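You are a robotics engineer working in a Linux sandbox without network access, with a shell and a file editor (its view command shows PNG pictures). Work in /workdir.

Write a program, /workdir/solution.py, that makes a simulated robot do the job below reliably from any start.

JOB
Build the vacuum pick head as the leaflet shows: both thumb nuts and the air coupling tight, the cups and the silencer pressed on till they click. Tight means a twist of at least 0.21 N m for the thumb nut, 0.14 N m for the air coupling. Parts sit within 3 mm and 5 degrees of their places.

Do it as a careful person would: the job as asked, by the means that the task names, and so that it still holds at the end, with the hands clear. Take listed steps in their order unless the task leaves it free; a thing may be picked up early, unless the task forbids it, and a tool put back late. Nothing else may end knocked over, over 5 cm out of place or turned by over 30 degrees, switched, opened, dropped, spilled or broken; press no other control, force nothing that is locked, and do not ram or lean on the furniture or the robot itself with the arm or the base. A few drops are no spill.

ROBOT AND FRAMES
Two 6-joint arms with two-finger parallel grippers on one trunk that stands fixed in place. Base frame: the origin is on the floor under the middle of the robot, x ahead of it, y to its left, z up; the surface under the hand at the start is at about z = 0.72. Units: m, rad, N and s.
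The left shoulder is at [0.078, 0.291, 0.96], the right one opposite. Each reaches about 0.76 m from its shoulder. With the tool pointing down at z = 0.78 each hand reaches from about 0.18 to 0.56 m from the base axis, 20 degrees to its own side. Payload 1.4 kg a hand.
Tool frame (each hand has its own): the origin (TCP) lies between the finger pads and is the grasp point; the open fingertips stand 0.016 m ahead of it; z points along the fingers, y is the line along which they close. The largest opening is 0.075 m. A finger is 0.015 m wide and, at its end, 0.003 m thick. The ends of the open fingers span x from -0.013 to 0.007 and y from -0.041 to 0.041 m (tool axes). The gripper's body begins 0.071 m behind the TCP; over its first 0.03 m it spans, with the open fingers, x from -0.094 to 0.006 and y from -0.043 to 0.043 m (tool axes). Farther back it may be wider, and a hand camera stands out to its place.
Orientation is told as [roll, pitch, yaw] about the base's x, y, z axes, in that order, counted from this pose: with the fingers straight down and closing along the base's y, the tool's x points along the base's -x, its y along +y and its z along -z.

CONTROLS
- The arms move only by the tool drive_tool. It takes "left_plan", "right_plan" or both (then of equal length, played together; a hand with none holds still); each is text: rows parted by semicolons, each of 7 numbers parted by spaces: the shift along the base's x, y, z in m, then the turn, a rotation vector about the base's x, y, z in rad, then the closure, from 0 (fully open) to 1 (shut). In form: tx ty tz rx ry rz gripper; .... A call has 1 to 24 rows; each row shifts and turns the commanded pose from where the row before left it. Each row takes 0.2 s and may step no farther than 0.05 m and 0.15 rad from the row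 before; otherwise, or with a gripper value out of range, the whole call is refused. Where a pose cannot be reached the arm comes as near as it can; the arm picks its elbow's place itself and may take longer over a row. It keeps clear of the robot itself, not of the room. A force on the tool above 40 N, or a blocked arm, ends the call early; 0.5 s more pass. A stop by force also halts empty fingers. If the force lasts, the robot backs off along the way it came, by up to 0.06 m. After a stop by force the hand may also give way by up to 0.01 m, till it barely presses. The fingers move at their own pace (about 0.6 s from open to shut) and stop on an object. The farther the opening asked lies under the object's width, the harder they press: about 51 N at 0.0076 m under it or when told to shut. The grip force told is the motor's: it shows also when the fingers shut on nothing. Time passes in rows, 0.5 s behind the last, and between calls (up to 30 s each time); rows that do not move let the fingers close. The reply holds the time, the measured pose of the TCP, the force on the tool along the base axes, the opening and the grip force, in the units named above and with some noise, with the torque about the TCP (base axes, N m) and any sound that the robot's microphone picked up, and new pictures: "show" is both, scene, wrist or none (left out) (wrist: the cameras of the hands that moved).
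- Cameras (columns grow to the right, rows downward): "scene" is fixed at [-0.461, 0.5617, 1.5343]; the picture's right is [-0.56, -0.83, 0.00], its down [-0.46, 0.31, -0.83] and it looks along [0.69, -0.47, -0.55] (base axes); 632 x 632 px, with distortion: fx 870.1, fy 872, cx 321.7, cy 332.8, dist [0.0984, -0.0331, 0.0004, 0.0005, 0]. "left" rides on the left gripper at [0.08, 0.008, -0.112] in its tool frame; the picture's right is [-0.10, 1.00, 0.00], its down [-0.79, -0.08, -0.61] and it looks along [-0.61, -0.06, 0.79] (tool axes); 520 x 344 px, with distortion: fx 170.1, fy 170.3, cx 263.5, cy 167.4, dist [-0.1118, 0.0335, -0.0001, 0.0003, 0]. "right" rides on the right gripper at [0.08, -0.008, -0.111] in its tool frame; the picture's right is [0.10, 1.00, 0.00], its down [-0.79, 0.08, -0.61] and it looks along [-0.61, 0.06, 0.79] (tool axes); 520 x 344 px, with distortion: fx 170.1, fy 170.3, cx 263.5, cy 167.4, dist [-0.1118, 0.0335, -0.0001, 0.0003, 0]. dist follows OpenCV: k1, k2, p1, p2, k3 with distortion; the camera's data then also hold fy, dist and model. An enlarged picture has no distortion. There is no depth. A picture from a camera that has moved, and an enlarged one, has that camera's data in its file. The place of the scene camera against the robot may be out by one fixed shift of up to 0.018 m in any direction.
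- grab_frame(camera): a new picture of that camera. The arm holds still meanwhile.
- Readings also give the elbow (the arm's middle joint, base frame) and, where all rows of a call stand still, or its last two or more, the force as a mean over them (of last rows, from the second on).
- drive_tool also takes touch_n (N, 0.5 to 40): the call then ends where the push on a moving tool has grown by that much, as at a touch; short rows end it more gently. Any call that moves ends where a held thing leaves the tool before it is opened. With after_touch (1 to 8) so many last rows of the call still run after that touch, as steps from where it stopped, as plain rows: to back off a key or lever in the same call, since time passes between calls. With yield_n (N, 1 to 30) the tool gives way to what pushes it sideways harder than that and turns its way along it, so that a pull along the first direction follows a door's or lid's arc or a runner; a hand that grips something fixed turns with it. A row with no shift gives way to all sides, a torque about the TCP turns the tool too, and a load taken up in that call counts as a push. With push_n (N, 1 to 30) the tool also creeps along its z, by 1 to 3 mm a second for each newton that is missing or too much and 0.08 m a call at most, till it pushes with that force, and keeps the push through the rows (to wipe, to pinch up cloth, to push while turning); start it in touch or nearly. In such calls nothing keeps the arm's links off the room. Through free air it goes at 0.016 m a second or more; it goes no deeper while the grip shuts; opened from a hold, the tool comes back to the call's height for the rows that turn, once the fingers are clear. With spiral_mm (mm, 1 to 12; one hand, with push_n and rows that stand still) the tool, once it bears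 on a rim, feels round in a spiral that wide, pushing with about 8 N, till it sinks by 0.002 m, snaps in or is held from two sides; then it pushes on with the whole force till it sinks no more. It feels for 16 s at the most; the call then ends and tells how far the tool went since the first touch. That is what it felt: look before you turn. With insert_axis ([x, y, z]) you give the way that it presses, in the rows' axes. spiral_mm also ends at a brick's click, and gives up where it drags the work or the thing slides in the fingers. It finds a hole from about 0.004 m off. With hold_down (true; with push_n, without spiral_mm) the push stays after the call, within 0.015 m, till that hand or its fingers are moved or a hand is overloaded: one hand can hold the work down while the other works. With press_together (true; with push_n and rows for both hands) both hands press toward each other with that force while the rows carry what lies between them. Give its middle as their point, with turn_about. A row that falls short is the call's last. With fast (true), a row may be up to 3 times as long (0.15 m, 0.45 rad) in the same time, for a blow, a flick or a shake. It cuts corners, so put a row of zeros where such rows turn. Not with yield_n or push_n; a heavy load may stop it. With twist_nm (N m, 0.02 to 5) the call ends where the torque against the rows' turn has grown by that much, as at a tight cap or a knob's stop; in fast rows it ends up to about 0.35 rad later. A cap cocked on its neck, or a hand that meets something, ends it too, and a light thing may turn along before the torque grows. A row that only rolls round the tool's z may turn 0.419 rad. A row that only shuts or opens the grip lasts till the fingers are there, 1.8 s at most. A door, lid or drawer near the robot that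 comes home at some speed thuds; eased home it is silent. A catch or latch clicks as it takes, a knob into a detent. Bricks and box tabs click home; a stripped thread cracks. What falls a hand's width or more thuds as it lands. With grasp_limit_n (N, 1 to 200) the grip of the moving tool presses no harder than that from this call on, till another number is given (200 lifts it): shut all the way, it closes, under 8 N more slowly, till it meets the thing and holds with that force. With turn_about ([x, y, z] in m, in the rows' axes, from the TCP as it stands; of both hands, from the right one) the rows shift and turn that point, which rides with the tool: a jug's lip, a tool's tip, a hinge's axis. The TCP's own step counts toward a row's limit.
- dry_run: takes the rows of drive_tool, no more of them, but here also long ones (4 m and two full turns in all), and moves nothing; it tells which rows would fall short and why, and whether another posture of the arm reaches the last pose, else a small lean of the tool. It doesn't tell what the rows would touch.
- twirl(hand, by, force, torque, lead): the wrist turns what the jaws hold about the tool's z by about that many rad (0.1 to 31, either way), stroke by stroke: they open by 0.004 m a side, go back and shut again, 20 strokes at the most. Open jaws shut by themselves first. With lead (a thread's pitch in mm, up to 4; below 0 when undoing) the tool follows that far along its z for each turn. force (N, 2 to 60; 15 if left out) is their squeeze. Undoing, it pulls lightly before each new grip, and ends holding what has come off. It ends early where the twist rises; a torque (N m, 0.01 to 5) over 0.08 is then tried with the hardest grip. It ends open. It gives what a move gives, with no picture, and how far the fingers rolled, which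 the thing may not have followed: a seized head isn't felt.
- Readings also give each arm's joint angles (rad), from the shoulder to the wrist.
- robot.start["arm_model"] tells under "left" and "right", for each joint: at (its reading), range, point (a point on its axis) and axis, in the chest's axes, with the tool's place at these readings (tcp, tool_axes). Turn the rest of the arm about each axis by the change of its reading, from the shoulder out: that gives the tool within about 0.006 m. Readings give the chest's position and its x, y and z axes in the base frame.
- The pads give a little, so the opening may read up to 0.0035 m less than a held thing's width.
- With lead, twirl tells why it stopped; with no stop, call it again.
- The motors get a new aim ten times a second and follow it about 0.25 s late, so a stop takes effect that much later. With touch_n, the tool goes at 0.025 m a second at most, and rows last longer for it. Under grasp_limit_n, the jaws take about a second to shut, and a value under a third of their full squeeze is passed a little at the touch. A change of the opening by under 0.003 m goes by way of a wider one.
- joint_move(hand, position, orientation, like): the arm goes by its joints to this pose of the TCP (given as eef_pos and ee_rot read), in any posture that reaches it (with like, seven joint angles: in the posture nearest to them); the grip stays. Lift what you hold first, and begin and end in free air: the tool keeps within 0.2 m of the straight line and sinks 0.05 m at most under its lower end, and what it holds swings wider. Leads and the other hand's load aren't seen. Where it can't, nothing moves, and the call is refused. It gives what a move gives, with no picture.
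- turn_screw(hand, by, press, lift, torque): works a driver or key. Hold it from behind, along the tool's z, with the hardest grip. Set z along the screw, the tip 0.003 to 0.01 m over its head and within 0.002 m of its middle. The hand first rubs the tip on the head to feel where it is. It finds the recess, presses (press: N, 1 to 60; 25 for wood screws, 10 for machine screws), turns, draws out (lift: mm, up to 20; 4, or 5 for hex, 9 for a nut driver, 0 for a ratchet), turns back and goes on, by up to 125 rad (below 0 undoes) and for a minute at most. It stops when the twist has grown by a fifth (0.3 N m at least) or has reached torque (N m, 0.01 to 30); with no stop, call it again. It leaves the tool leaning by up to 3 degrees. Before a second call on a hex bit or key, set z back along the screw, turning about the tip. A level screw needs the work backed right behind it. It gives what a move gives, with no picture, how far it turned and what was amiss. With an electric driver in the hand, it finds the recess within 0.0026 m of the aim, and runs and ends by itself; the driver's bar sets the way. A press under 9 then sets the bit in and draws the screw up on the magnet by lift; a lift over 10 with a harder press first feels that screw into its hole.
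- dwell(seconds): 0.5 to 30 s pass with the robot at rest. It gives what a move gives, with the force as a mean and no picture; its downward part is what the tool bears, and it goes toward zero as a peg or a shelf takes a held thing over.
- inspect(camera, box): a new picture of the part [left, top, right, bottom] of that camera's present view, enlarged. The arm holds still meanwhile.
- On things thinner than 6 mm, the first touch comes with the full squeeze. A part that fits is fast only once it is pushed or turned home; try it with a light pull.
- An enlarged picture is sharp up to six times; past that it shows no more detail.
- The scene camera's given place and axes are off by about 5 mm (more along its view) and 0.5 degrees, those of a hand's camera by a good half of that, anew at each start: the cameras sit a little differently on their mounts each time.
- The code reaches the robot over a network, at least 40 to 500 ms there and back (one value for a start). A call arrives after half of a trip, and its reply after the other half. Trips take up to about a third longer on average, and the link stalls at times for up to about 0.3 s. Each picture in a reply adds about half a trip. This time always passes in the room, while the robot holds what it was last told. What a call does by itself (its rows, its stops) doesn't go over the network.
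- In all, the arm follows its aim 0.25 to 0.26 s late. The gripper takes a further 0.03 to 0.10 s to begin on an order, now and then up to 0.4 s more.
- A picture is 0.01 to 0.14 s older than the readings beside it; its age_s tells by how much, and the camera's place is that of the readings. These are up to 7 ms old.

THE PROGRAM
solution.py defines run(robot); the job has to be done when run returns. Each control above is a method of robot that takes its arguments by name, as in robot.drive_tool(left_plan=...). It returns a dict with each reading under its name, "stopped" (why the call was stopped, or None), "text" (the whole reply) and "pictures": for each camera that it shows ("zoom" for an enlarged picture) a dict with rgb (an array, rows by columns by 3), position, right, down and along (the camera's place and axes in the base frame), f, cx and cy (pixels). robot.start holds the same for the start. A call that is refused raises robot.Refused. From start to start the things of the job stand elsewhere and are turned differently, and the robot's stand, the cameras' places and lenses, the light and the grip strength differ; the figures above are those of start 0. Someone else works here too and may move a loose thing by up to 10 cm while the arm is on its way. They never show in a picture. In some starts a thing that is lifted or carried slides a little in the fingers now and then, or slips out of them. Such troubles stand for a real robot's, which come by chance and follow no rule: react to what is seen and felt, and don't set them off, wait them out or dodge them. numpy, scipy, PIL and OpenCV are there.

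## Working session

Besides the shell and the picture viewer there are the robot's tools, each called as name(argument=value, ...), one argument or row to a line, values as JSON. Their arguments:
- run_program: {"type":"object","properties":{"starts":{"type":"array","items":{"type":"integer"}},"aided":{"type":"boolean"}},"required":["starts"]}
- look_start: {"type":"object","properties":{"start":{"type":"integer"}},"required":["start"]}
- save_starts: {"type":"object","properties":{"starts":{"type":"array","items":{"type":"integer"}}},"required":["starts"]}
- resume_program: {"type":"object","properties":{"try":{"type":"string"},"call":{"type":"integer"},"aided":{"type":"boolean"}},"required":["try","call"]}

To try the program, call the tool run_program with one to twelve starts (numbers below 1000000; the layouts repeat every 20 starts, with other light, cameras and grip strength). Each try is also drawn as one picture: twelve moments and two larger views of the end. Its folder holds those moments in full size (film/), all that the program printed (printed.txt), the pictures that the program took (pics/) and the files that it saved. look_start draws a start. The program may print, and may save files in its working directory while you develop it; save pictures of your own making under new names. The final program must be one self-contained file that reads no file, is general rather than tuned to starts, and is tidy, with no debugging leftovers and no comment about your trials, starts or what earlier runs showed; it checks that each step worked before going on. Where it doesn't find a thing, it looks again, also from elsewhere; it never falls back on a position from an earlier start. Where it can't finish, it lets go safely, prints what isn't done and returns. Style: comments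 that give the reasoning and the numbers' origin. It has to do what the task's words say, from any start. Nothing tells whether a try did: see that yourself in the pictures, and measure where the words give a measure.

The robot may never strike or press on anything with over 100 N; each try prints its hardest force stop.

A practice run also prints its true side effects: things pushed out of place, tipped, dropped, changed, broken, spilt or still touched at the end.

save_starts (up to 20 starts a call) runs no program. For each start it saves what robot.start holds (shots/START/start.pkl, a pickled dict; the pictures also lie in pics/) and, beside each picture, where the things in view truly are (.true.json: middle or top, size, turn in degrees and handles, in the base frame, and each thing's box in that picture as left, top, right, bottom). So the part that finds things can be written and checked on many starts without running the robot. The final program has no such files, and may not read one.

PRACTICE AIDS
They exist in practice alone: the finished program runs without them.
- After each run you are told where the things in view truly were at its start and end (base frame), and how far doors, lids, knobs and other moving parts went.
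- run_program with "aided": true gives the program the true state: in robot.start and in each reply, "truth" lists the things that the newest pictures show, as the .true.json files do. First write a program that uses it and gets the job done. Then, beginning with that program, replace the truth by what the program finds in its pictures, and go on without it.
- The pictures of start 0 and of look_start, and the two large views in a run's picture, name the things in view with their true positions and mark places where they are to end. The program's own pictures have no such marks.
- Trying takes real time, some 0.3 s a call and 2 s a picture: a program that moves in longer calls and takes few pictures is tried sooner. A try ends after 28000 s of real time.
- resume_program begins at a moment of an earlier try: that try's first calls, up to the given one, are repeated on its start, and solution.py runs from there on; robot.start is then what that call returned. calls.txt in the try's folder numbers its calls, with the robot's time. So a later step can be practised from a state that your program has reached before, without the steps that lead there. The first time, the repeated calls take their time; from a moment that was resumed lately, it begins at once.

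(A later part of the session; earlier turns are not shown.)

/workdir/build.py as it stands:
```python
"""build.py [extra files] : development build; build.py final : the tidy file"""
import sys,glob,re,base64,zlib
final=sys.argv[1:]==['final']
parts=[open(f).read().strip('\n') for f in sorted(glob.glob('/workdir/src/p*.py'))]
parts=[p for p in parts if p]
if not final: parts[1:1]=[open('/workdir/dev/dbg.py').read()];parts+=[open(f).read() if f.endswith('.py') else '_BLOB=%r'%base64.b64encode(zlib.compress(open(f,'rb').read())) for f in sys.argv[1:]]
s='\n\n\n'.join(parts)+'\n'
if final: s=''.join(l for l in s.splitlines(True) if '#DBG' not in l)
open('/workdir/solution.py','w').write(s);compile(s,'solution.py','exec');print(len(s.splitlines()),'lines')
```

```bash
cd /workdir && cp -r src dev/src_v43 && python3 build.py final && python3 dev/unused.py; sed -n 1,140p solution.py; cat src/p42*; grep -n -E "DBG|SAY|SHOW|open\(|pickle|start [0-9]" solution.py; head -5 runs/047_start84/calls.txt | cut -c1-300
```

```text
2329 lines
never read: {'__str__': 1503, '_': 191}
never set: ['trouble', 'trouble']
longest [130, 130, 132, 132, 132, 133, 133, 134]
"""Builds the vacuum pick head in the leaflet's order: six stems, the keeper plate, two thumb nuts,
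six cups, the air coupling and the silencer.

The holes forgive about a millimetre, but the soft arms lie centimetres from where their motors read.
So the hand cameras measure everything. Each fits the edges of a part's model to an enlarged picture,
and a Kalman filter learns from the pictures of the manifold how the joints are off. A part is seen
before it is taken, in the fingers, and again in its place; the last millimetre is found by feel.
After any trouble the bench is surveyed anew, and what has fallen is picked up and stood upright.

Lengths are in metres and angles in radians, unless a table or a comment says otherwise.
"""

import itertools
import math
from collections import Counter
from contextlib import suppress
from typing import NamedTuple

import cv2
import numpy as np
from scipy.ndimage import map_coordinates
from scipy.spatial.transform import Rotation

MM = 0.001
DEG = math.pi / 180
UP = np.array([0.0, 0.0, 1.0])
DOWN = np.diag([-1.0, 1.0, -1.0])  # the tool's axes at roll = pitch = yaw = 0
inv = np.linalg.inv
norm = np.linalg.norm


# ---------------------------------------------------------------- poses (4 x 4 matrices)

def turn(vector):
    """Rotation matrix of a rotation vector."""
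    return cv2.Rodrigues(np.asarray(vector, float))[0]


def turn_of(matrix):
    """Rotation vector of a rotation matrix."""
    return Rotation.from_matrix(matrix).as_rotvec()


def squared(axes):
    """The rotation matrix nearest to axes that were told with few digits."""
    return Rotation.from_matrix(axes).as_matrix()


def pose(place=(0, 0, 0), axes=None):
    result = np.eye(4)
    result[:3, 3] = place
    if axes is not None:
        result[:3, :3] = axes
    return result


def flat_pose(x, y, z, yaw):
    return pose((x, y, z), turn(UP * yaw))


def axis_pose(place, axis):
    """A frame whose z lies along the axis."""
    across = np.cross(UP, axis)
    return pose(place, turn(unit(across) * math.atan2(norm(across), axis[2])))


def nudge(frame, step):
    """The frame after a step (shift, turn) along and about its own axes."""
    return frame @ pose(step[:3], turn(step[3:]))


def step_between(first, second):
    """The step for which nudge(first, step) is second."""
    change = inv(first) @ second
    return np.r_[change[:3, 3], turn_of(change[:3, :3])]


def gap(first, second):
    """The shift and turn from one pose to another, in the base's axes."""
    return np.r_[second[:3, 3] - first[:3, 3], turn_of(second[:3, :3] @ first[:3, :3].T)]


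def shifted(frame, shift):
    """The frame moved along the base's axes."""
    return pose(frame[:3, 3] + shift, frame[:3, :3])


def carry(frame, points):
    return np.asarray(points) @ frame[:3, :3].T + frame[:3, 3]


def unit(vectors):
    return vectors / np.maximum(norm(vectors, axis=-1, keepdims=True), 1e-12)


def wrap(angle):
    return (angle + math.pi) % (2 * math.pi) - math.pi


def heading(vector):
    return math.atan2(vector[1], vector[0])


def toward(yaw):
    return np.array([math.cos(yaw), math.sin(yaw), 0.0])


def leaning(yaw, lean):
    """Axes with a level y, leant so that their lower end points toward yaw."""
    return turn(UP * yaw) @ turn((0, -lean, 0))


def tilt_of(axes):
    """The lean of such axes."""
    return math.atan2(axes[2, 0], axes[2, 2])


def tool_axes(yaw, lean):
    return leaning(yaw, lean) @ DOWN


def spread(shift, angle):
    """Covariance of a step, from standard deviations in mm and degrees (one or three each)."""
    return np.diag(np.r_[np.ones(3) * shift * MM, np.ones(3) * angle * DEG] ** 2)


def spread_about(frame, pivot, shift, angle):
    """The same for a frame that is in doubt along and about the axes of another frame."""
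    local = inv(frame) @ pivot
    axes, place = local[:3, :3], local[:3, 3]
    effect = np.block([[axes, np.cross(place, axes.T).T], [np.zeros((3, 3)), axes]])
    return effect @ spread(shift, angle) @ effect.T


# ---------------------------------------------------------------- the arms

TABLE = 0.72  # the frame that all estimates share is tied to the table at this height
JOINTS = [0, 1, 3, 4, 5, 6]  # the third of the seven readings belongs to no real joint
FULL_OPENING = 75 * MM
WRIST, WRIST_RADIUS = np.array([-44, 0, -166]) * MM, 45 * MM  # its middle in the tool's frame, and the room it takes
# ---------------------------------------------------------------- finding things in views from many sides

CELL = 2 * MM
PLAN = np.stack(np.meshgrid(np.arange(0.16, 0.8, CELL), np.arange(-0.5, 0.5, CELL), [0.0], indexing="ij"), axis=-1)[:, :, 0]
TRAY_TOP = TABLE + 12 * MM
TRAY_SIZE = np.array([100, 50]) * MM  # half sizes


def ramp(value, zero, one):
    return np.clip((value - zero) / (one - zero), 0, 1)


def colours_of(shot):
    """How much each pixel has of each colour. The limits lie midway between the table's and the parts'."""
    hue = shot.channels / np.maximum(shot.channels[LIGHT], 0.15)
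    beige = ramp(np.maximum(np.abs(hue[METAL]), np.abs(hue[BRASS])), 0.1, 0.05)
    light = shot.channels[LIGHT]
    if beige.mean() > 0.1:  # the camera sets its exposure anew for each picture
        light = light / np.median(light[beige > 0])
    brass, red, blue = ramp(hue[BRASS], 0.2, 0.45), ramp(hue[RED], 0.4, 0.8), ramp(hue[METAL], 0.5, 0.95)
    metal = ramp(hue[METAL], 0.04, 0.11) * (1 - blue) * ramp(light, 0.5, 0.7)
    dark = ramp(light, 0.6, 0.45) * (1 - brass) * (1 - red) * (1 - blue)
    slope = np.hypot(*np.gradient(cv2.GaussianBlur(light, (0, 0), 1)))
    return np.float32([dark, metal, brass, red, blue, beige * ramp(light, 0.45, 0.6), ramp(slope, 0.02, 0.04)])


class Survey:
    """Pictures of the bench from many sides. A thing is where its colours agree in all of them."""

    def __init__(self, shots):
        self.shots = shots
        self.colours = [colours_of(shot) for shot in shots]

    def sample(self, index, colour, points):
        """That colour at points of the room in one picture, and whether they are in view there."""
        shot = self.shots[index]
        pixels = shot.pixels(carry(inv(shot.camera), points)).astype(np.float32)
        seen = cv2.remap(1 - shot.mask, pixels, None, cv2.INTER_NEAREST)
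        return cv2.remap(self.colours[index][colour], pixels, None, cv2.INTER_LINEAR) * seen, seen

    def summed(self, colour, points):
        """The sums of both over all pictures."""
        return np.sum([self.sample(i, colour, points) for i in range(len(self.shots))], axis=0)

    def from_above(self, colour, height):
        """For each cell of the plan, the share of the views in which it has that colour at that height."""
        values, seen = self.summed(colour, PLAN + np.multiply.outer(height, UP))
        return values / np.maximum(seen, 2)

    def plates(self, colour, height, half_size, count):
        """The frames of so many level rectangles of that colour, with their scores (up to 1)."""
        image = self.from_above(colour, height).astype(np.float32)
        half = int(norm(half_size) / CELL) + 6
        x, y = np.mgrid[-half:half + 1, -half:half + 1] * CELL
        scores, yaws = [], np.arange(0, 180, 2) * DEG
        for yaw in yaws:
            along, across = x * math.cos(yaw) + y * math.sin(yaw), y * math.cos(yaw) - x * math.sin(yaw)
            outside = np.maximum(np.abs(along) - half_size[0], np.abs(across) - half_size[1])
            inner, outer = (outside < 0) & (outside > -12 * MM), (outside > 0) & (outside < 10 * MM)
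            scores.append(cv2.filter2D(image, -1, np.float32(inner / inner.sum() - outer / outer.sum())))
        best, scores = np.argmax(scores, axis=0), np.max(scores, axis=0)
        found = []
        for _ in range(count):
            cell = np.unravel_index(scores.argmax(), scores.shape)
            found.append((scores[cell], flat_pose(*PLAN[cell][:2], height, yaws[best[cell]])))
            scores[norm(PLAN - PLAN[cell], axis=2) < 1.5 * half_size[0]] = 0
        return found

    def hide(self, points):
        """Marks the hull of these points as explained in all pictures."""
        for shot in self.shots:
            shot.hide(points, 2)

    def hide_walls(self, frame, corners, low, high):
        """The same for the rim of a plate (mm), and for those of its sides that face the camera."""
        for shot in self.shots:
            eye = (inv(frame) @ shot.camera)[:2, 3] / MM
            for a, b in zip(corners, np.roll(corners, -1, axis=0)):
                heights = high, low if np.linalg.det([eye - a, b - a]) > 0 else high - 1
                shot.hide(carry(frame, np.array([(*end, z) for end in (a, b) for z in heights]) * MM), 5)

    def agreement(self, shape, feet, axis):
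        """For each guess at a part's foot: its colours within its outline, less those round it."""
        main = shape.paint[0][2]
        heights = [z for z, _, colour in shape.paint if colour == main]
        inside = [(z, r, angle, colour) for z, r, colour in shape.paint for angle in (-0.8, 0, 0.8)]
        around = [(z, np.interp(z * MM, shape.heights, shape.radii) / MM + 4, angle, main)
                  for z in set(heights) for angle in (-1.57, 1.57)]
        around += [(z, r, angle, main) for angle in (-0.4, 0, 0.4) for z, r in (
            (shape.length / MM + 3, -shape.radii[-2:].max() / MM - 3), (min(heights) - 7, shape.radius / MM + 3))]
        z, r, angle, colours = np.array(inside + around).T
        weights = np.r_[np.full(len(inside), 1 / len(inside)), np.full(len(around), -1 / len(around))]
        spots = np.c_[z, r * np.cos(angle), r * np.sin(angle)] * MM
        total, views = np.zeros(len(feet)), np.zeros(len(feet))
        for i, shot in enumerate(self.shots):
            pixels = shot.pixels(carry(inv(shot.camera), feet + axis * shape.waist))
            shown = np.flatnonzero(((pixels > 0) & (pixels < shot.mask.shape[::-1])).all(axis=1))
            if not len(shown):
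                continue
            side = unit(np.cross(axis, shot.camera[:3, 3] - feet[shown]))
            points = feet[shown, None] + spots[:, :1] * axis + spots[:, 1:] @ np.stack([np.cross(side, axis), side], axis=1)
            score, seen = 0, 0
            for colour in set(colours):
                these = colours == colour
                values, in_view = self.sample(i, int(colour), points[:, these])
                score += values @ weights[these]
                seen += in_view @ np.maximum(weights[these], 0)
            total[shown] += np.where(seen > 0.6, score / np.maximum(seen, 0.6), 0)
            views[shown] += seen > 0.6
        return total / np.maximum(views + 0.3, min(2.5, len(self.shots)))

    def guesses(self, shape, floor, table):
        """The best feet and axes for a part, standing or lying, wherever its main colour shows."""
        middle, main = shape.paint[0][0] * MM, shape.paint[0][2]
        found = []
        for height, axes in ((middle, [UP]), (shape.radius, [toward(yaw * DEG) for yaw in range(0, 360, 15)])):
            image = self.from_above(main, floor + height)
            blob = cv2.blur(image, (5, 5)) - cv2.blur(image, (21, 21))
            cells = (blob > 0.12) & (cv2.dilate(image, np.ones((5, 5))) > 0.55) & table
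            if not cells.any():
                continue
            spots = (PLAN[cells] + UP * (floor[cells, None] + height))[:30000]
            scores = np.array([self.agreement(shape, spots - axis * middle, axis) for axis in axes])
            best, scores = scores.argmax(axis=0), scores.max(axis=0)
            while scores.max() > 0.3:
                i = scores.argmax()
                found.append((shape, spots[i] - axes[best[i]] * middle, axes[best[i]]))
                scores[norm(spots - spots[i], axis=1) < 12 * MM] = 0
        return found

    def parts(self, wanted, floor, table):
        """The frames of the wanted parts (shape: count). Each find explains its pixels before the next."""
        wanted = dict(wanted)
        guesses = [guess for shape in wanted if wanted[shape] for guess in self.guesses(shape, floor, table)]
        found = []
        while guesses:
            scores = [self.agreement(shape, foot[None], axis)[0] for shape, foot, axis in guesses]
            if max(scores) < 0.35:
                break
            shape, foot, axis = guesses.pop(int(np.argmax(scores)))
            found.append(Thing(shape, axis_pose(foot, axis)))
            found[-1].score = max(scores)  #DBG
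            self.hide(carry(found[-1].frame, shape.hull))
            wanted[shape] -= 1
            guesses = [guess for guess in guesses if wanted[guess[0]]]
        return found
1 2.1 s drive_tool
2 3.2 s drive_tool
3 4.9 s drive_tool
4 5.0 s inspect
5 6.7 s drive_tool
```

run_program(
  starts=[100,101,102,103,104,105,106,107,108,109,110,111],
)

```text
start 100: the program ran to its end; ended at 1528 s after 849 calls; force stops 0; side effects: none; picture: runs/048_start100/film.png
truly, at the start (base frame, m): vacuum manifold middle [0.42, -0.013, 0.749], turned -92.0 degrees; brass stem middle [0.325, 0.308, 0.759], turned -103.0 degrees; brass stem middle [0.314, 0.259, 0.759], turned -103.0 degrees; brass stem middle [0.392, 0.293, 0.759], turned 161.0 degrees; brass stem middle [0.362, 0.248, 0.759], turned -103.0 degrees; brass stem middle [0.433, 0.273, 0.759], turned 150.0 degrees; brass stem middle [0.411, 0.236, 0.759], turned -103.0 degrees; keeper plate middle [0.294, -0.051, 0.74], turned -95.0 degrees; suction cup middle [0.377, -0.239, 0.744], turned -90.0 degrees; suction cup middle [0.377, -0.289, 0.744], turned -90.0 degrees; suction cup middle [0.427, -0.239, 0.744], turned -90.0 degrees; suction cup middle [0.427, -0.289, 0.744], turned -90.0 degrees; suction cup middle [0.477, -0.239, 0.744], turned -90.0 degrees; suction cup middle [0.47, -0.28, 0.744], turned -123.0 degrees; thumb nut middle [0.527, -0.239, 0.739], turned -90.0 degrees; thumb nut middle [0.527, -0.289, 0.739], turned -90.0 degrees
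truly, at the end (base frame, m): vacuum manifold middle [0.421, -0.012, 0.749], turned -92.0 degrees; brass stem middle [0.445, -0.061, 0.761], turned -150.0 degrees; brass stem middle [0.446, -0.029, 0.761], turned -37.0 degrees; brass stem middle [0.448, 0.003, 0.761], turned 123.0 degrees; brass stem middle [0.444, -0.093, 0.761], turned -141.0 degrees; brass stem middle [0.451, 0.067, 0.761], turned 128.0 degrees; brass stem middle [0.449, 0.034, 0.761], turned -129.0 degrees; keeper plate middle [0.447, -0.014, 0.762], turned -93.0 degrees; suction cup middle [0.449, 0.034, 0.792], turned -30.0 degrees; suction cup middle [0.451, 0.067, 0.792], turned -48.0 degrees; suction cup middle [0.446, -0.029, 0.792], turned -14.0 degrees; suction cup middle [0.448, 0.003, 0.792], turned -153.0 degrees; suction cup middle [0.445, -0.061, 0.792], turned -16.0 degrees; suction cup middle [0.444, -0.093, 0.792], turned -27.0 degrees; thumb nut middle [0.442, -0.139, 0.773], turned -112.0 degrees; thumb nut middle [0.453, 0.113, 0.773], turned -81.0 degrees
The pick head is built.

start 101: the program ran to its end; ended at 1759 s after 923 calls; force stops 0; side effects: none; picture: runs/048_start101/film.png
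truly, at the start (base frame, m): vacuum manifold middle [0.562, -0.06, 0.749], turned -79.0 degrees; brass stem middle [0.381, 0.243, 0.759], turned -106.0 degrees; brass stem middle [0.368, 0.194, 0.759], turned -106.0 degrees; brass stem middle [0.43, 0.229, 0.759], turned -106.0 degrees; brass stem middle [0.428, 0.192, 0.759], turned -140.0 degrees; brass stem middle [0.478, 0.215, 0.759], turned -106.0 degrees; brass stem middle [0.464, 0.167, 0.759], turned -106.0 degrees; keeper plate middle [0.411, -0.079, 0.74], turned -105.0 degrees; suction cup middle [0.437, -0.312, 0.744], turned -77.0 degrees; suction cup middle [0.448, -0.361, 0.744], turned -77.0 degrees; suction cup middle [0.485, -0.301, 0.744], turned -77.0 degrees; suction cup middle [0.496, -0.35, 0.744], turned -77.0 degrees; suction cup middle [0.534, -0.29, 0.744], turned -77.0 degrees; suction cup middle [0.545, -0.338, 0.744], turned -77.0 degrees; thumb nut middle [0.583, -0.279, 0.739], turned -77.0 degrees; thumb nut middle [0.594, -0.327, 0.739], turned -77.0 degrees
truly, at the end (base frame, m): vacuum manifold middle [0.527, -0.064, 0.749], turned -71.0 degrees; brass stem middle [0.557, -0.071, 0.761], turned -136.0 degrees; brass stem middle [0.578, -0.131, 0.761], turned -148.0 degrees; brass stem middle [0.546, -0.041, 0.761], turned -132.0 degrees; brass stem middle [0.567, -0.101, 0.761], turned -173.0 degrees; brass stem middle [0.525, 0.02, 0.761], turned -128.0 degrees; brass stem middle [0.536, -0.011, 0.761], turned -122.0 degrees; keeper plate middle [0.552, -0.057, 0.762], turned -71.0 degrees; suction cup middle [0.525, 0.02, 0.792], turned -40.0 degrees; suction cup middle [0.536, -0.011, 0.792], turned -36.0 degrees; suction cup middle [0.546, -0.041, 0.792], turned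 -48.0 degrees; suction cup middle [0.557, -0.071, 0.792], turned -46.0 degrees; suction cup middle [0.578, -0.131, 0.792], turned -60.0 degrees; suction cup middle [0.567, -0.101, 0.792], turned -51.0 degrees; thumb nut middle [0.51, 0.063, 0.773], turned -78.0 degrees; thumb nut middle [0.593, -0.175, 0.773], turned -105.0 degrees
The pick head is built.

start 102: the program ran to its end; ended at 1488 s after 854 calls; force stops 0; side effects: none; picture: runs/048_start102/film.png
truly, at the start (base frame, m): vacuum manifold middle [0.422, 0.02, 0.749], turned -107.0 degrees; brass stem middle [0.317, 0.26, 0.759], turned -89.0 degrees; brass stem middle [0.318, 0.21, 0.759], turned -89.0 degrees; brass stem middle [0.367, 0.261, 0.759], turned -89.0 degrees; brass stem middle [0.385, 0.218, 0.759], turned -169.0 degrees; brass stem middle [0.417, 0.262, 0.759], turned -89.0 degrees; brass stem middle [0.418, 0.212, 0.759], turned -89.0 degrees; keeper plate middle [0.243, 0.059, 0.74], turned -89.0 degrees; suction cup middle [0.254, -0.202, 0.744], turned -121.0 degrees; suction cup middle [0.229, -0.245, 0.744], turned -121.0 degrees; suction cup middle [0.297, -0.228, 0.744], turned -121.0 degrees; suction cup middle [0.271, -0.271, 0.744], turned -121.0 degrees; suction cup middle [0.34, -0.254, 0.744], turned -121.0 degrees; suction cup middle [0.3, -0.302, 0.744], turned -153.0 degrees; thumb nut middle [0.383, -0.279, 0.739], turned -121.0 degrees; thumb nut middle [0.357, -0.322, 0.739], turned -121.0 degrees
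truly, at the end (base frame, m): vacuum manifold middle [0.422, 0.02, 0.749], turned -108.0 degrees; brass stem middle [0.432, -0.034, 0.761], turned -33.0 degrees; brass stem middle [0.422, -0.064, 0.761], turned -109.0 degrees; brass stem middle [0.442, -0.003, 0.761], turned -120.0 degrees; brass stem middle [0.452, 0.027, 0.761], turned 168.0 degrees; brass stem middle [0.462, 0.058, 0.761], turned -75.0 degrees; brass stem middle [0.472, 0.088, 0.761], turned -103.0 degrees; keeper plate middle [0.447, 0.013, 0.762], turned -108.0 degrees; suction cup middle [0.462, 0.058, 0.792], turned -155.0 degrees; suction cup middle [0.422, -0.064, 0.792], turned -3.0 degrees; suction cup middle [0.442, -0.003, 0.792], turned -59.0 degrees; suction cup middle [0.432, -0.034, 0.792], turned -102.0 degrees; suction cup middle [0.472, 0.088, 0.792], turned -86.0 degrees; suction cup middle [0.452, 0.027, 0.792], turned 148.0 degrees; thumb nut middle [0.408, -0.108, 0.773], turned -133.0 degrees; thumb nut middle [0.486, 0.132, 0.773], turned -106.0 degrees
The pick head is built.

start 103: the program ran to its end; ended at 1641 s after 903 calls; force stops 0; side effects: none; picture: runs/048_start103/film.png
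truly, at the start (base frame, m): vacuum manifold middle [0.453, 0.027, 0.749], turned -101.0 degrees; brass stem middle [0.301, 0.317, 0.759], turned -96.0 degrees; brass stem middle [0.296, 0.267, 0.759], turned -96.0 degrees; brass stem middle [0.351, 0.311, 0.759], turned -96.0 degrees; brass stem middle [0.345, 0.262, 0.759], turned -96.0 degrees; brass stem middle [0.4, 0.306, 0.759], turned -96.0 degrees; brass stem middle [0.401, 0.273, 0.759], turned 173.0 degrees; keeper plate middle [0.331, 0.065, 0.74], turned -93.0 degrees; suction cup middle [0.403, -0.219, 0.744], turned -85.0 degrees; suction cup middle [0.407, -0.268, 0.744], turned -85.0 degrees; suction cup middle [0.453, -0.214, 0.744], turned -85.0 degrees; suction cup middle [0.457, -0.264, 0.744], turned -85.0 degrees; suction cup middle [0.502, -0.209, 0.744], turned -85.0 degrees; suction cup middle [0.507, -0.259, 0.744], turned -85.0 degrees; thumb nut middle [0.552, -0.205, 0.739], turned -85.0 degrees; thumb nut middle [0.557, -0.254, 0.739], turned -85.0 degrees
truly, at the end (base frame, m): vacuum manifold middle [0.453, 0.026, 0.749], turned -102.0 degrees; brass stem middle [0.475, 0.006, 0.761], turned -51.0 degrees; brass stem middle [0.469, -0.026, 0.761], turned -27.0 degrees; brass stem middle [0.481, 0.036, 0.761], turned -132.0 degrees; brass stem middle [0.462, -0.057, 0.761], turned -131.0 degrees; brass stem middle [0.488, 0.068, 0.761], turned -78.0 degrees; brass stem middle [0.494, 0.099, 0.761], turned 151.0 degrees; keeper plate middle [0.478, 0.021, 0.762], turned -102.0 degrees; suction cup middle [0.488, 0.068, 0.792], turned -57.0 degrees; suction cup middle [0.494, 0.099, 0.792], turned -46.0 degrees; suction cup middle [0.475, 0.006, 0.792], turned -50.0 degrees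; suction cup middle [0.481, 0.036, 0.792], turned -50.0 degrees; suction cup middle [0.462, -0.057, 0.792], turned -14.0 degrees; suction cup middle [0.469, -0.026, 0.792], turned -145.0 degrees; thumb nut middle [0.453, -0.102, 0.773], turned -106.0 degrees; thumb nut middle [0.504, 0.144, 0.773], turned -82.0 degrees
The pick head is built.

start 104: the program ran to its end; ended at 1660 s after 847 calls; force stops 0; side effects: none; picture: runs/048_start104/film.png
truly, at the start (base frame, m): vacuum manifold middle [0.474, -0.081, 0.749], turned -68.0 degrees; brass stem middle [0.412, 0.28, 0.759], turned -122.0 degrees; brass stem middle [0.385, 0.238, 0.759], turned -122.0 degrees; brass stem middle [0.454, 0.254, 0.759], turned -122.0 degrees; brass stem middle [0.428, 0.211, 0.759], turned -122.0 degrees; brass stem middle [0.497, 0.227, 0.759], turned -122.0 degrees; brass stem middle [0.47, 0.185, 0.759], turned -122.0 degrees; keeper plate middle [0.334, -0.059, 0.74], turned -93.0 degrees; suction cup middle [0.324, -0.287, 0.744], turned -98.0 degrees; suction cup middle [0.317, -0.336, 0.744], turned -98.0 degrees; suction cup middle [0.373, -0.294, 0.744], turned -98.0 degrees; suction cup middle [0.367, -0.343, 0.744], turned -98.0 degrees; suction cup middle [0.423, -0.3, 0.744], turned -98.0 degrees; suction cup middle [0.416, -0.35, 0.744], turned -98.0 degrees; thumb nut middle [0.472, -0.307, 0.739], turned -98.0 degrees; thumb nut middle [0.466, -0.357, 0.739], turned -98.0 degrees
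truly, at the end (base frame, m): vacuum manifold middle [0.474, -0.081, 0.749], turned -68.0 degrees; brass stem middle [0.516, -0.116, 0.761], turned -164.0 degrees; brass stem middle [0.527, -0.146, 0.761], turned -156.0 degrees; brass stem middle [0.492, -0.056, 0.761], turned -157.0 degrees; brass stem middle [0.504, -0.086, 0.761], turned -151.0 degrees; brass stem middle [0.469, 0.003, 0.761], turned -59.0 degrees; brass stem middle [0.48, -0.027, 0.761], turned -146.0 degrees; keeper plate middle [0.498, -0.072, 0.762], turned -68.0 degrees; suction cup middle [0.48, -0.027, 0.792], turned -158.0 degrees; suction cup middle [0.469, 0.003, 0.792], turned 48.0 degrees; suction cup middle [0.504, -0.086, 0.792], turned -143.0 degrees; suction cup middle [0.492, -0.056, 0.792], turned -140.0 degrees; suction cup middle [0.516, -0.116, 0.792], turned -165.0 degrees; suction cup middle [0.527, -0.146, 0.792], turned -70.0 degrees; thumb nut middle [0.545, -0.188, 0.773], turned -119.0 degrees; thumb nut middle [0.452, 0.046, 0.773], turned -82.0 degrees
The pick head is built.

start 105: the program ran to its end; ended at 1538 s after 866 calls; force stops 0; side effects: none; picture: runs/048_start105/film.png
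truly, at the start (base frame, m): vacuum manifold middle [0.422, -0.031, 0.749], turned -102.0 degrees; brass stem middle [0.411, 0.287, 0.759], turned -80.0 degrees; brass stem middle [0.419, 0.238, 0.759], turned -80.0 degrees; brass stem middle [0.46, 0.295, 0.759], turned -80.0 degrees; brass stem middle [0.469, 0.246, 0.759], turned -80.0 degrees; brass stem middle [0.51, 0.304, 0.759], turned -80.0 degrees; brass stem middle [0.518, 0.254, 0.759], turned -80.0 degrees; keeper plate middle [0.263, 0.033, 0.74], turned -90.0 degrees; suction cup middle [0.278, -0.243, 0.744], turned -92.0 degrees; suction cup middle [0.276, -0.293, 0.744], turned -92.0 degrees; suction cup middle [0.317, -0.233, 0.744], turned 133.0 degrees; suction cup middle [0.326, -0.295, 0.744], turned -92.0 degrees; suction cup middle [0.378, -0.247, 0.744], turned -92.0 degrees; suction cup middle [0.376, -0.297, 0.744], turned -92.0 degrees; thumb nut middle [0.428, -0.249, 0.739], turned -92.0 degrees; thumb nut middle [0.426, -0.299, 0.739], turned -92.0 degrees
truly, at the end (base frame, m): vacuum manifold middle [0.422, -0.03, 0.749], turned -103.0 degrees; brass stem middle [0.43, -0.114, 0.761], turned -127.0 degrees; brass stem middle [0.437, -0.084, 0.761], turned -117.0 degrees; brass stem middle [0.443, -0.052, 0.761], turned -123.0 degrees; brass stem middle [0.45, -0.021, 0.761], turned -15.0 degrees; brass stem middle [0.457, 0.011, 0.761], turned -117.0 degrees; brass stem middle [0.465, 0.042, 0.761], turned -108.0 degrees; keeper plate middle [0.447, -0.036, 0.762], turned -103.0 degrees; suction cup middle [0.437, -0.084, 0.792], turned -75.0 degrees; suction cup middle [0.43, -0.114, 0.792], turned 34.0 degrees; suction cup middle [0.443, -0.052, 0.792], turned -138.0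 degrees; suction cup middle [0.465, 0.042, 0.792], turned -52.0 degrees; suction cup middle [0.45, -0.021, 0.792], turned -35.0 degrees; suction cup middle [0.457, 0.011, 0.792], turned -154.0 degrees; thumb nut middle [0.42, -0.159, 0.773], turned -117.0 degrees; thumb nut middle [0.475, 0.087, 0.773], turned -86.0 degrees
The pick head is built.

start 106: the program ran to its end; ended at 2021 s after 1051 calls; force stops 0; side effects: none; picture: runs/048_start106/film.png
truly, at the start (base frame, m): vacuum manifold middle [0.516, -0.057, 0.749], turned 85.0 degrees; brass stem middle [0.366, 0.24, 0.759], turned -108.0 degrees; brass stem middle [0.351, 0.192, 0.759], turned -108.0 degrees; brass stem middle [0.414, 0.224, 0.759], turned -108.0 degrees; brass stem middle [0.449, 0.189, 0.74], turned -75.0 degrees; brass stem middle [0.461, 0.209, 0.759], turned -108.0 degrees; brass stem middle [0.446, 0.161, 0.759], turned -108.0 degrees; keeper plate middle [0.416, -0.042, 0.74], turned -89.0 degrees; suction cup middle [0.43, -0.273, 0.744], turned -92.0 degrees; suction cup middle [0.429, -0.323, 0.744], turned -92.0 degrees; suction cup middle [0.48, -0.274, 0.744], turned -92.0 degrees; suction cup middle [0.479, -0.324, 0.744], turned -92.0 degrees; suction cup middle [0.53, -0.276, 0.744], turned -92.0 degrees; suction cup middle [0.529, -0.326, 0.744], turned -92.0 degrees; thumb nut middle [0.58, -0.277, 0.739], turned -92.0 degrees; thumb nut middle [0.579, -0.327, 0.739], turned -92.0 degrees
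truly, at the end (base frame, m): vacuum manifold middle [0.517, -0.056, 0.749], turned 85.0 degrees; brass stem middle [0.484, -0.133, 0.761], turned -144.0 degrees; brass stem middle [0.487, -0.101, 0.761], turned -131.0 degrees; brass stem middle [0.49, -0.07, 0.761], turned -138.0 degrees; brass stem middle [0.498, 0.026, 0.761], turned -129.0 degrees; brass stem middle [0.493, -0.037, 0.761], turned -134.0 degrees; brass stem middle [0.495, -0.005, 0.761], turned -124.0 degrees; keeper plate middle [0.492, -0.053, 0.762], turned -95.0 degrees; suction cup middle [0.495, -0.005, 0.792], turned -41.0 degrees; suction cup middle [0.498, 0.026, 0.792], turned -50.0 degrees; suction cup middle [0.49, -0.069, 0.792], turned -146.0 degrees; suction cup middle [0.493, -0.037, 0.792], turned -145.0 degrees; suction cup middle [0.484, -0.133, 0.792], turned -12.0 degrees; suction cup middle [0.487, -0.101, 0.792], turned -92.0 degrees; thumb nut middle [0.502, 0.072, 0.773], turned -91.0 degrees; thumb nut middle [0.48, -0.179, 0.773], turned 150.0 degrees
Not yet: the stem has slipped out of the left hand.
Not yet: the coupling at -32 mm along the manifold is not seen there.
Not yet: the coupling at -32 mm along the manifold is not between the fingers.
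Not yet: the right hand cannot reach [ 0.534 -0.085  0.807].
The pick head is built.

start 107: the program ran to its end; ended at 1600 s after 895 calls; force stops 0; side effects: none; picture: runs/048_start107/film.png
truly, at the start (base frame, m): vacuum manifold middle [0.529, 0.012, 0.749], turned 83.0 degrees; brass stem middle [0.381, 0.261, 0.759], turned -88.0 degrees; brass stem middle [0.383, 0.211, 0.759], turned -88.0 degrees; brass stem middle [0.431, 0.263, 0.759], turned -88.0 degrees; brass stem middle [0.433, 0.213, 0.759], turned -88.0 degrees; brass stem middle [0.481, 0.265, 0.759], turned -88.0 degrees; brass stem middle [0.483, 0.215, 0.759], turned -88.0 degrees; keeper plate middle [0.419, 0.02, 0.74], turned -93.0 degrees; suction cup middle [0.486, -0.227, 0.744], turned -104.0 degrees; suction cup middle [0.474, -0.276, 0.744], turned -104.0 degrees; suction cup middle [0.534, -0.239, 0.744], turned -104.0 degrees; suction cup middle [0.522, -0.288, 0.744], turned -104.0 degrees; suction cup middle [0.583, -0.252, 0.744], turned -104.0 degrees; suction cup middle [0.57, -0.3, 0.744], turned -104.0 degrees; thumb nut middle [0.631, -0.264, 0.739], turned -104.0 degrees; thumb nut middle [0.619, -0.312, 0.739], turned -104.0 degrees
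truly, at the end (base frame, m): vacuum manifold middle [0.515, 0.015, 0.749], turned 87.0 degrees; brass stem middle [0.484, -0.063, 0.761], turned -122.0 degrees; brass stem middle [0.485, -0.031, 0.761], turned -112.0 degrees; brass stem middle [0.487, 0.001, 0.761], turned -119.0 degrees; brass stem middle [0.489, 0.033, 0.761], turned -108.0 degrees; brass stem middle [0.491, 0.065, 0.761], turned -113.0 degrees; brass stem middle [0.493, 0.097, 0.761], turned -103.0 degrees; keeper plate middle [0.489, 0.018, 0.762], turned -94.0 degrees; suction cup middle [0.491, 0.065, 0.792], turned -73.0 degrees; suction cup middle [0.493, 0.097, 0.792], turned -65.0 degrees; suction cup middle [0.487, 0.001, 0.792], turned -56.0 degrees; suction cup middle [0.489, 0.033, 0.792], turned -47.0 degrees; suction cup middle [0.484, -0.063, 0.792], turned -49.0 degrees; suction cup middle [0.485, -0.031, 0.792], turned -41.0 degrees; thumb nut middle [0.481, -0.109, 0.773], turned -122.0 degrees; thumb nut middle [0.496, 0.142, 0.773], turned -96.0 degrees
The pick head is built.

start 108: the program ran to its end; ended at 1449 s after 866 calls; force stops 0; side effects: none; picture: runs/048_start108/film.png
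truly, at the start (base frame, m): vacuum manifold middle [0.47, 0.012, 0.749], turned -98.0 degrees; brass stem middle [0.345, 0.288, 0.759], turned -161.0 degrees; brass stem middle [0.381, 0.242, 0.759], turned -70.0 degrees; brass stem middle [0.398, 0.284, 0.759], turned -149.0 degrees; brass stem middle [0.428, 0.26, 0.759], turned -70.0 degrees; brass stem middle [0.457, 0.324, 0.759], turned -70.0 degrees; brass stem middle [0.475, 0.277, 0.759], turned -70.0 degrees; keeper plate middle [0.325, 0.029, 0.74], turned -84.0 degrees; suction cup middle [0.416, -0.241, 0.744], turned -91.0 degrees; suction cup middle [0.414, -0.291, 0.744], turned -91.0 degrees; suction cup middle [0.465, -0.242, 0.744], turned -91.0 degrees; suction cup middle [0.464, -0.292, 0.744], turned -91.0 degrees; suction cup middle [0.515, -0.243, 0.744], turned -91.0 degrees; suction cup middle [0.514, -0.293, 0.744], turned -91.0 degrees; thumb nut middle [0.565, -0.244, 0.739], turned -91.0 degrees; thumb nut middle [0.564, -0.294, 0.739], turned -91.0 degrees
truly, at the end (base frame, m): vacuum manifold middle [0.469, 0.012, 0.749], turned -98.0 degrees; brass stem middle [0.485, -0.071, 0.761], turned 159.0 degrees; brass stem middle [0.489, -0.039, 0.761], turned -99.0 degrees; brass stem middle [0.493, -0.008, 0.761], turned 177.0 degrees; brass stem middle [0.497, 0.024, 0.761], turned -97.0 degrees; brass stem middle [0.502, 0.056, 0.761], turned -3.0 degrees; brass stem middle [0.506, 0.087, 0.761], turned -93.0 degrees; keeper plate middle [0.495, 0.009, 0.762], turned -98.0 degrees; suction cup middle [0.502, 0.056, 0.792], turned -61.0 degrees; suction cup middle [0.506, 0.087, 0.792], turned -51.0 degrees; suction cup middle [0.493, -0.008, 0.792], turned -45.0 degrees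; suction cup middle [0.497, 0.024, 0.792], turned -46.0 degrees; suction cup middle [0.485, -0.071, 0.792], turned -20.0 degrees; suction cup middle [0.489, -0.039, 0.792], turned -140.0 degrees; thumb nut middle [0.478, -0.117, 0.773], turned -111.0 degrees; thumb nut middle [0.512, 0.133, 0.773], turned -85.0 degrees
The pick head is built.

start 109: the program ran to its end; ended at 1678 s after 1001 calls; force stops 0; side effects: none; picture: runs/048_start109/film.png
truly, at the start (base frame, m): vacuum manifold middle [0.526, -0.011, 0.749], turned -71.0 degrees; brass stem middle [0.533, 0.27, 0.759], turned -88.0 degrees; brass stem middle [0.535, 0.221, 0.759], turned -88.0 degrees; brass stem middle [0.583, 0.273, 0.759], turned -88.0 degrees; brass stem middle [0.585, 0.223, 0.759], turned -88.0 degrees; brass stem middle [0.633, 0.275, 0.759], turned -88.0 degrees; brass stem middle [0.635, 0.225, 0.759], turned -88.0 degrees; keeper plate middle [0.376, 0.063, 0.74], turned -78.0 degrees; suction cup middle [0.373, -0.295, 0.744], turned -83.0 degrees; suction cup middle [0.379, -0.345, 0.744], turned -83.0 degrees; suction cup middle [0.423, -0.289, 0.744], turned -83.0 degrees; suction cup middle [0.429, -0.339, 0.744], turned -83.0 degrees; suction cup middle [0.473, -0.283, 0.744], turned -83.0 degrees; suction cup middle [0.479, -0.333, 0.744], turned -83.0 degrees; thumb nut middle [0.522, -0.277, 0.739], turned -83.0 degrees; thumb nut middle [0.528, -0.327, 0.739], turned -83.0 degrees
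truly, at the end (base frame, m): vacuum manifold middle [0.51, -0.013, 0.749], turned -73.0 degrees; brass stem middle [0.558, -0.081, 0.761], turned -124.0 degrees; brass stem middle [0.549, -0.051, 0.761], turned -113.0 degrees; brass stem middle [0.54, -0.021, 0.761], turned -121.0 degrees; brass stem middle [0.531, 0.01, 0.761], turned -112.0 degrees; brass stem middle [0.521, 0.041, 0.761], turned -111.0 degrees; brass stem middle [0.512, 0.072, 0.761], turned -104.0 degrees; keeper plate middle [0.535, -0.004, 0.762], turned -73.0 degrees; suction cup middle [0.512, 0.072, 0.792], turned -42.0 degrees; suction cup middle [0.521, 0.041, 0.792], turned -17.0 degrees; suction cup middle [0.531, 0.01, 0.792], turned -60.0 degrees; suction cup middle [0.54, -0.021, 0.792], turned -6.0 degrees; suction cup middle [0.549, -0.051, 0.792], turned -56.0 degrees; suction cup middle [0.558, -0.081, 0.792], turned -53.0 degrees; thumb nut middle [0.499, 0.115, 0.773], turned -78.0 degrees; thumb nut middle [0.572, -0.126, 0.773], turned -101.0 degrees
Not yet: the cup at +48 mm along the manifold has not clicked.
Not yet: the coupling is not seen properly in the left hand.
Not yet: the coupling is not seen properly in the left hand.
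The pick head is built.

start 110: the program ran to its end; ended at 1761 s after 954 calls; force stops 0; side effects: none; picture: runs/048_start110/film.png
truly, at the start (base frame, m): vacuum manifold middle [0.54, 0.064, 0.749], turned -97.0 degrees; brass stem middle [0.374, 0.297, 0.759], turned -101.0 degrees; brass stem middle [0.393, 0.267, 0.759], turned -67.0 degrees; brass stem middle [0.409, 0.311, 0.759], turned -79.0 degrees; brass stem middle [0.439, 0.286, 0.759], turned -67.0 degrees; brass stem middle [0.465, 0.352, 0.759], turned -67.0 degrees; brass stem middle [0.485, 0.306, 0.759], turned -67.0 degrees; keeper plate middle [0.363, -0.024, 0.74], turned -85.0 degrees; suction cup middle [0.49, -0.184, 0.744], turned -103.0 degrees; suction cup middle [0.479, -0.233, 0.744], turned -103.0 degrees; suction cup middle [0.539, -0.195, 0.744], turned -103.0 degrees; suction cup middle [0.528, -0.244, 0.744], turned -103.0 degrees; suction cup middle [0.588, -0.207, 0.744], turned -103.0 degrees; suction cup middle [0.576, -0.255, 0.744], turned -103.0 degrees; thumb nut middle [0.636, -0.218, 0.739], turned -103.0 degrees; thumb nut middle [0.625, -0.267, 0.739], turned -103.0 degrees
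truly, at the end (base frame, m): vacuum manifold middle [0.514, 0.063, 0.749], turned -98.0 degrees; brass stem middle [0.529, -0.02, 0.761], turned -136.0 degrees; brass stem middle [0.533, 0.012, 0.761], turned -94.0 degrees; brass stem middle [0.538, 0.044, 0.761], turned -109.0 degrees; brass stem middle [0.542, 0.076, 0.761], turned -93.0 degrees; brass stem middle [0.546, 0.107, 0.761], turned -96.0 degrees; brass stem middle [0.55, 0.139, 0.761], turned -94.0 degrees; keeper plate middle [0.54, 0.059, 0.762], turned -98.0 degrees; suction cup middle [0.55, 0.139, 0.792], turned -71.0 degrees; suction cup middle [0.546, 0.107, 0.792], turned -72.0 degrees; suction cup middle [0.538, 0.044, 0.792], turned -79.0 degrees; suction cup middle [0.542, 0.076, 0.792], turned -71.0 degrees; suction cup middle [0.529, -0.02, 0.792], turned -62.0 degrees; suction cup middle [0.533, 0.012, 0.792], turned -74.0 degrees; thumb nut middle [0.523, -0.065, 0.773], turned -130.0 degrees; thumb nut middle [0.557, 0.184, 0.773], turned -73.0 degrees
The pick head is built.

start 111: the program ran to its end; ended at 1799 s after 1126 calls; force stops 0; side effects: none; picture: runs/048_start111/film.png
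truly, at the start (base frame, m): vacuum manifold middle [0.583, 0.031, 0.749], turned 111.0 degrees; brass stem middle [0.454, 0.363, 0.759], turned -120.0 degrees; brass stem middle [0.428, 0.32, 0.759], turned -120.0 degrees; brass stem middle [0.497, 0.338, 0.759], turned -120.0 degrees; brass stem middle [0.472, 0.295, 0.759], turned -120.0 degrees; brass stem middle [0.54, 0.313, 0.759], turned -120.0 degrees; brass stem middle [0.495, 0.265, 0.759], turned -106.0 degrees; keeper plate middle [0.425, 0.023, 0.74], turned -89.0 degrees; suction cup middle [0.519, -0.27, 0.744], turned -73.0 degrees; suction cup middle [0.533, -0.318, 0.744], turned -73.0 degrees; suction cup middle [0.567, -0.256, 0.744], turned -73.0 degrees; suction cup middle [0.581, -0.304, 0.744], turned -73.0 degrees; suction cup middle [0.615, -0.241, 0.744], turned -73.0 degrees; suction cup middle [0.629, -0.289, 0.744], turned -73.0 degrees; thumb nut middle [0.663, -0.227, 0.739], turned -73.0 degrees; thumb nut middle [0.677, -0.275, 0.739], turned -73.0 degrees
truly, at the end (base frame, m): vacuum manifold middle [0.552, 0.018, 0.749], turned 94.0 degrees; brass stem middle [0.529, -0.031, 0.761], turned -166.0 degrees; brass stem middle [0.531, -0.063, 0.761], turned -162.0 degrees; brass stem middle [0.523, 0.065, 0.761], turned -156.0 degrees; brass stem middle [0.527, 0.001, 0.761], turned -154.0 degrees; brass stem middle [0.521, 0.097, 0.761], turned -148.0 degrees; brass stem middle [0.525, 0.033, 0.761], turned -133.0 degrees; keeper plate middle [0.525, 0.016, 0.762], turned -86.0 degrees; suction cup middle [0.521, 0.097, 0.792], turned -36.0 degrees; suction cup middle [0.523, 0.065, 0.792], turned -22.0 degrees; suction cup middle [0.525, 0.033, 0.792], turned -22.0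 degrees; suction cup middle [0.527, 0.001, 0.792], turned -19.0 degrees; suction cup middle [0.529, -0.031, 0.792], turned -9.0 degrees; suction cup middle [0.531, -0.063, 0.792], turned -19.0 degrees; thumb nut middle [0.518, 0.143, 0.773], turned -73.0 degrees; thumb nut middle [0.534, -0.109, 0.773], turned -91.0 degrees
The pick head is built.
```

```bash
cd /workdir && cp solution.py dev/solution_048.py && ls runs/048_start106 runs/048_start106/film; ls runs/048_start106/pics | wc -l; ls runs/048_start106/pics | tail -70 | grep png | tr '\n' ' '; python3 -c "
from PIL import Image; print(Image.open('runs/048_start106/film.png').size)"
```

```text
runs/048_start106:
calls.txt
film
film.png
pics
printed.txt
solution.py

runs/048_start106/film:
00_0s.png
01_49s.png
02_103s.png
03_198s.png
04_313s.png
05_483s.png
06_691s.png
07_910s.png
08_1121s.png
09_1395s.png
10_1720s.png
11_2021s.png
328
763_zoom.png 766_zoom.png 774_zoom.png 777_zoom.png 778_zoom.png 789_zoom.png 792_zoom.png 800_zoom.png 804_zoom.png 805_zoom.png 817_zoom.png 820_zoom.png 828_zoom.png 831_zoom.png 832_zoom.png 844_zoom.png 847_zoom.png 858_zoom.png 861_zoom.png 862_zoom.png 874_zoom.png 877_zoom.png 885_zoom.png 888_zoom.png 889_zoom.png 900_zoom.png 904_zoom.png 912_zoom.png 915_zoom.png 916_zoom.png 938_zoom.png 945_zoom.png 946_zoom.png 949_zoom.png 952_zoom.png (1280, 1000)
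```

View /workdir/runs/048_start106/film.png

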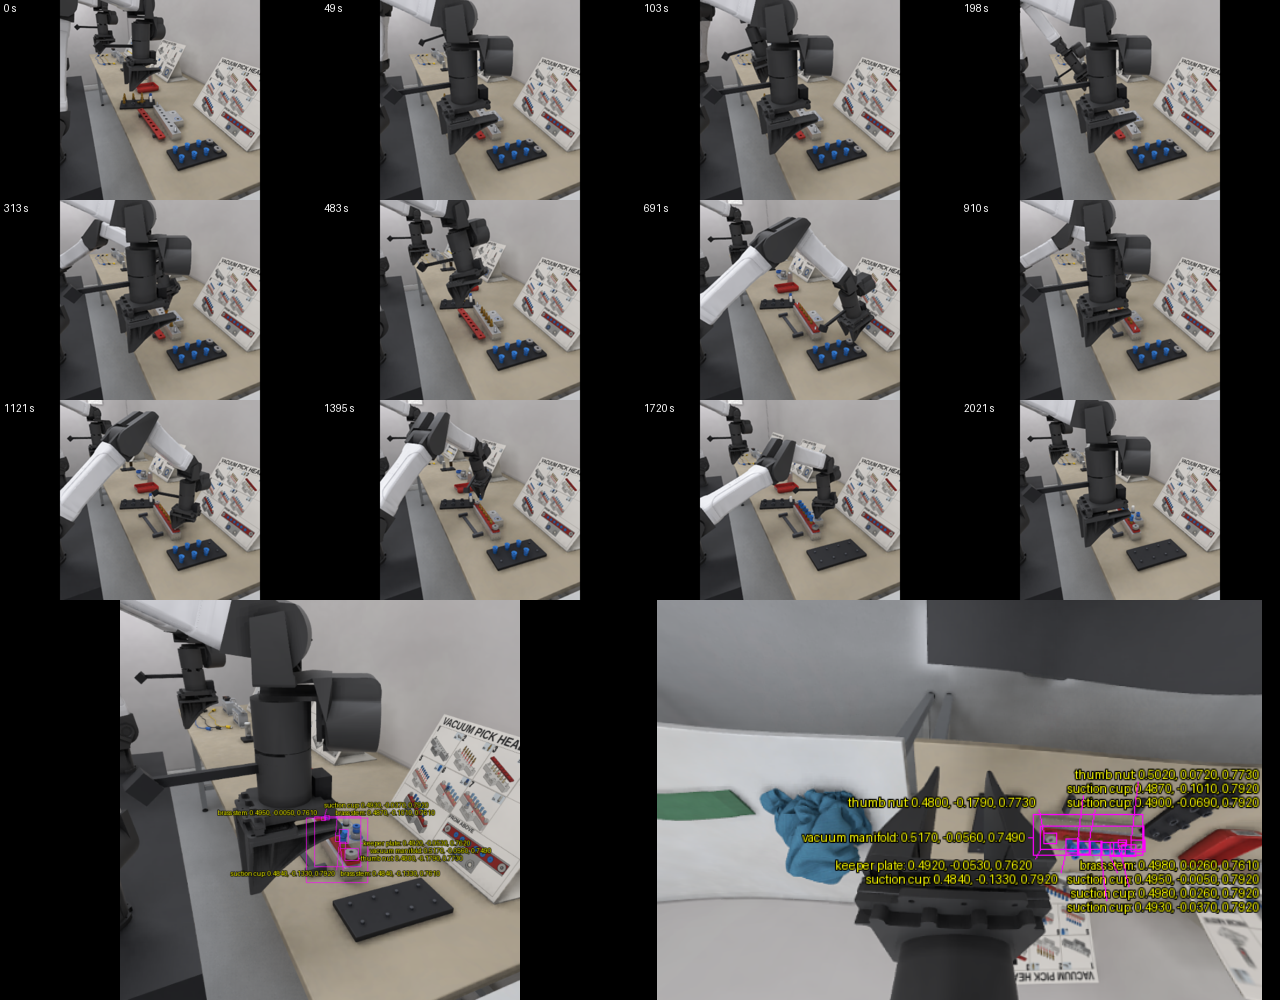

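```bash
cd /workdir && cat > dev/last.py <<'E'
import sys,glob,os,cv2,numpy as np
def pics(d): return sorted(glob.glob(d+'/pics/*_zoom.png'),key=lambda f:int(os.path.basename(f).split('_')[0]))
def tile(f,t):
    im=cv2.resize(cv2.imread(f),(480,320)); cv2.putText(im,t,(4,18),0,.6,(0,255,255),2); return im
def sheet(ims,cols,name):
    ims=ims+[0*ims[0]]*(-len(ims)%cols)
    cv2.imwrite('/workdir/view/'+name,np.vstack([np.hstack(ims[i:i+cols]) for i in range(0,len(ims),cols)]),[1,90])
if len(sys.argv)==2: sheet([tile(pics(d)[-1],d.split('start')[1]) for d in sorted(glob.glob('/workdir/runs/%s_*'%sys.argv[1]))],4,'o.jpg')
else: sheet([tile(f,os.path.basename(f)) for f in pics('/workdir/runs/'+sys.argv[1])[-int(sys.argv[2]):][:20]],4,sys.argv[3])
E
python3 dev/last.py 048; python3 dev/last.py 048_start106 26 o2.jpg; python3 dev/last.py 048_start109 24 o3.jpg
```

```text
(no output)
```

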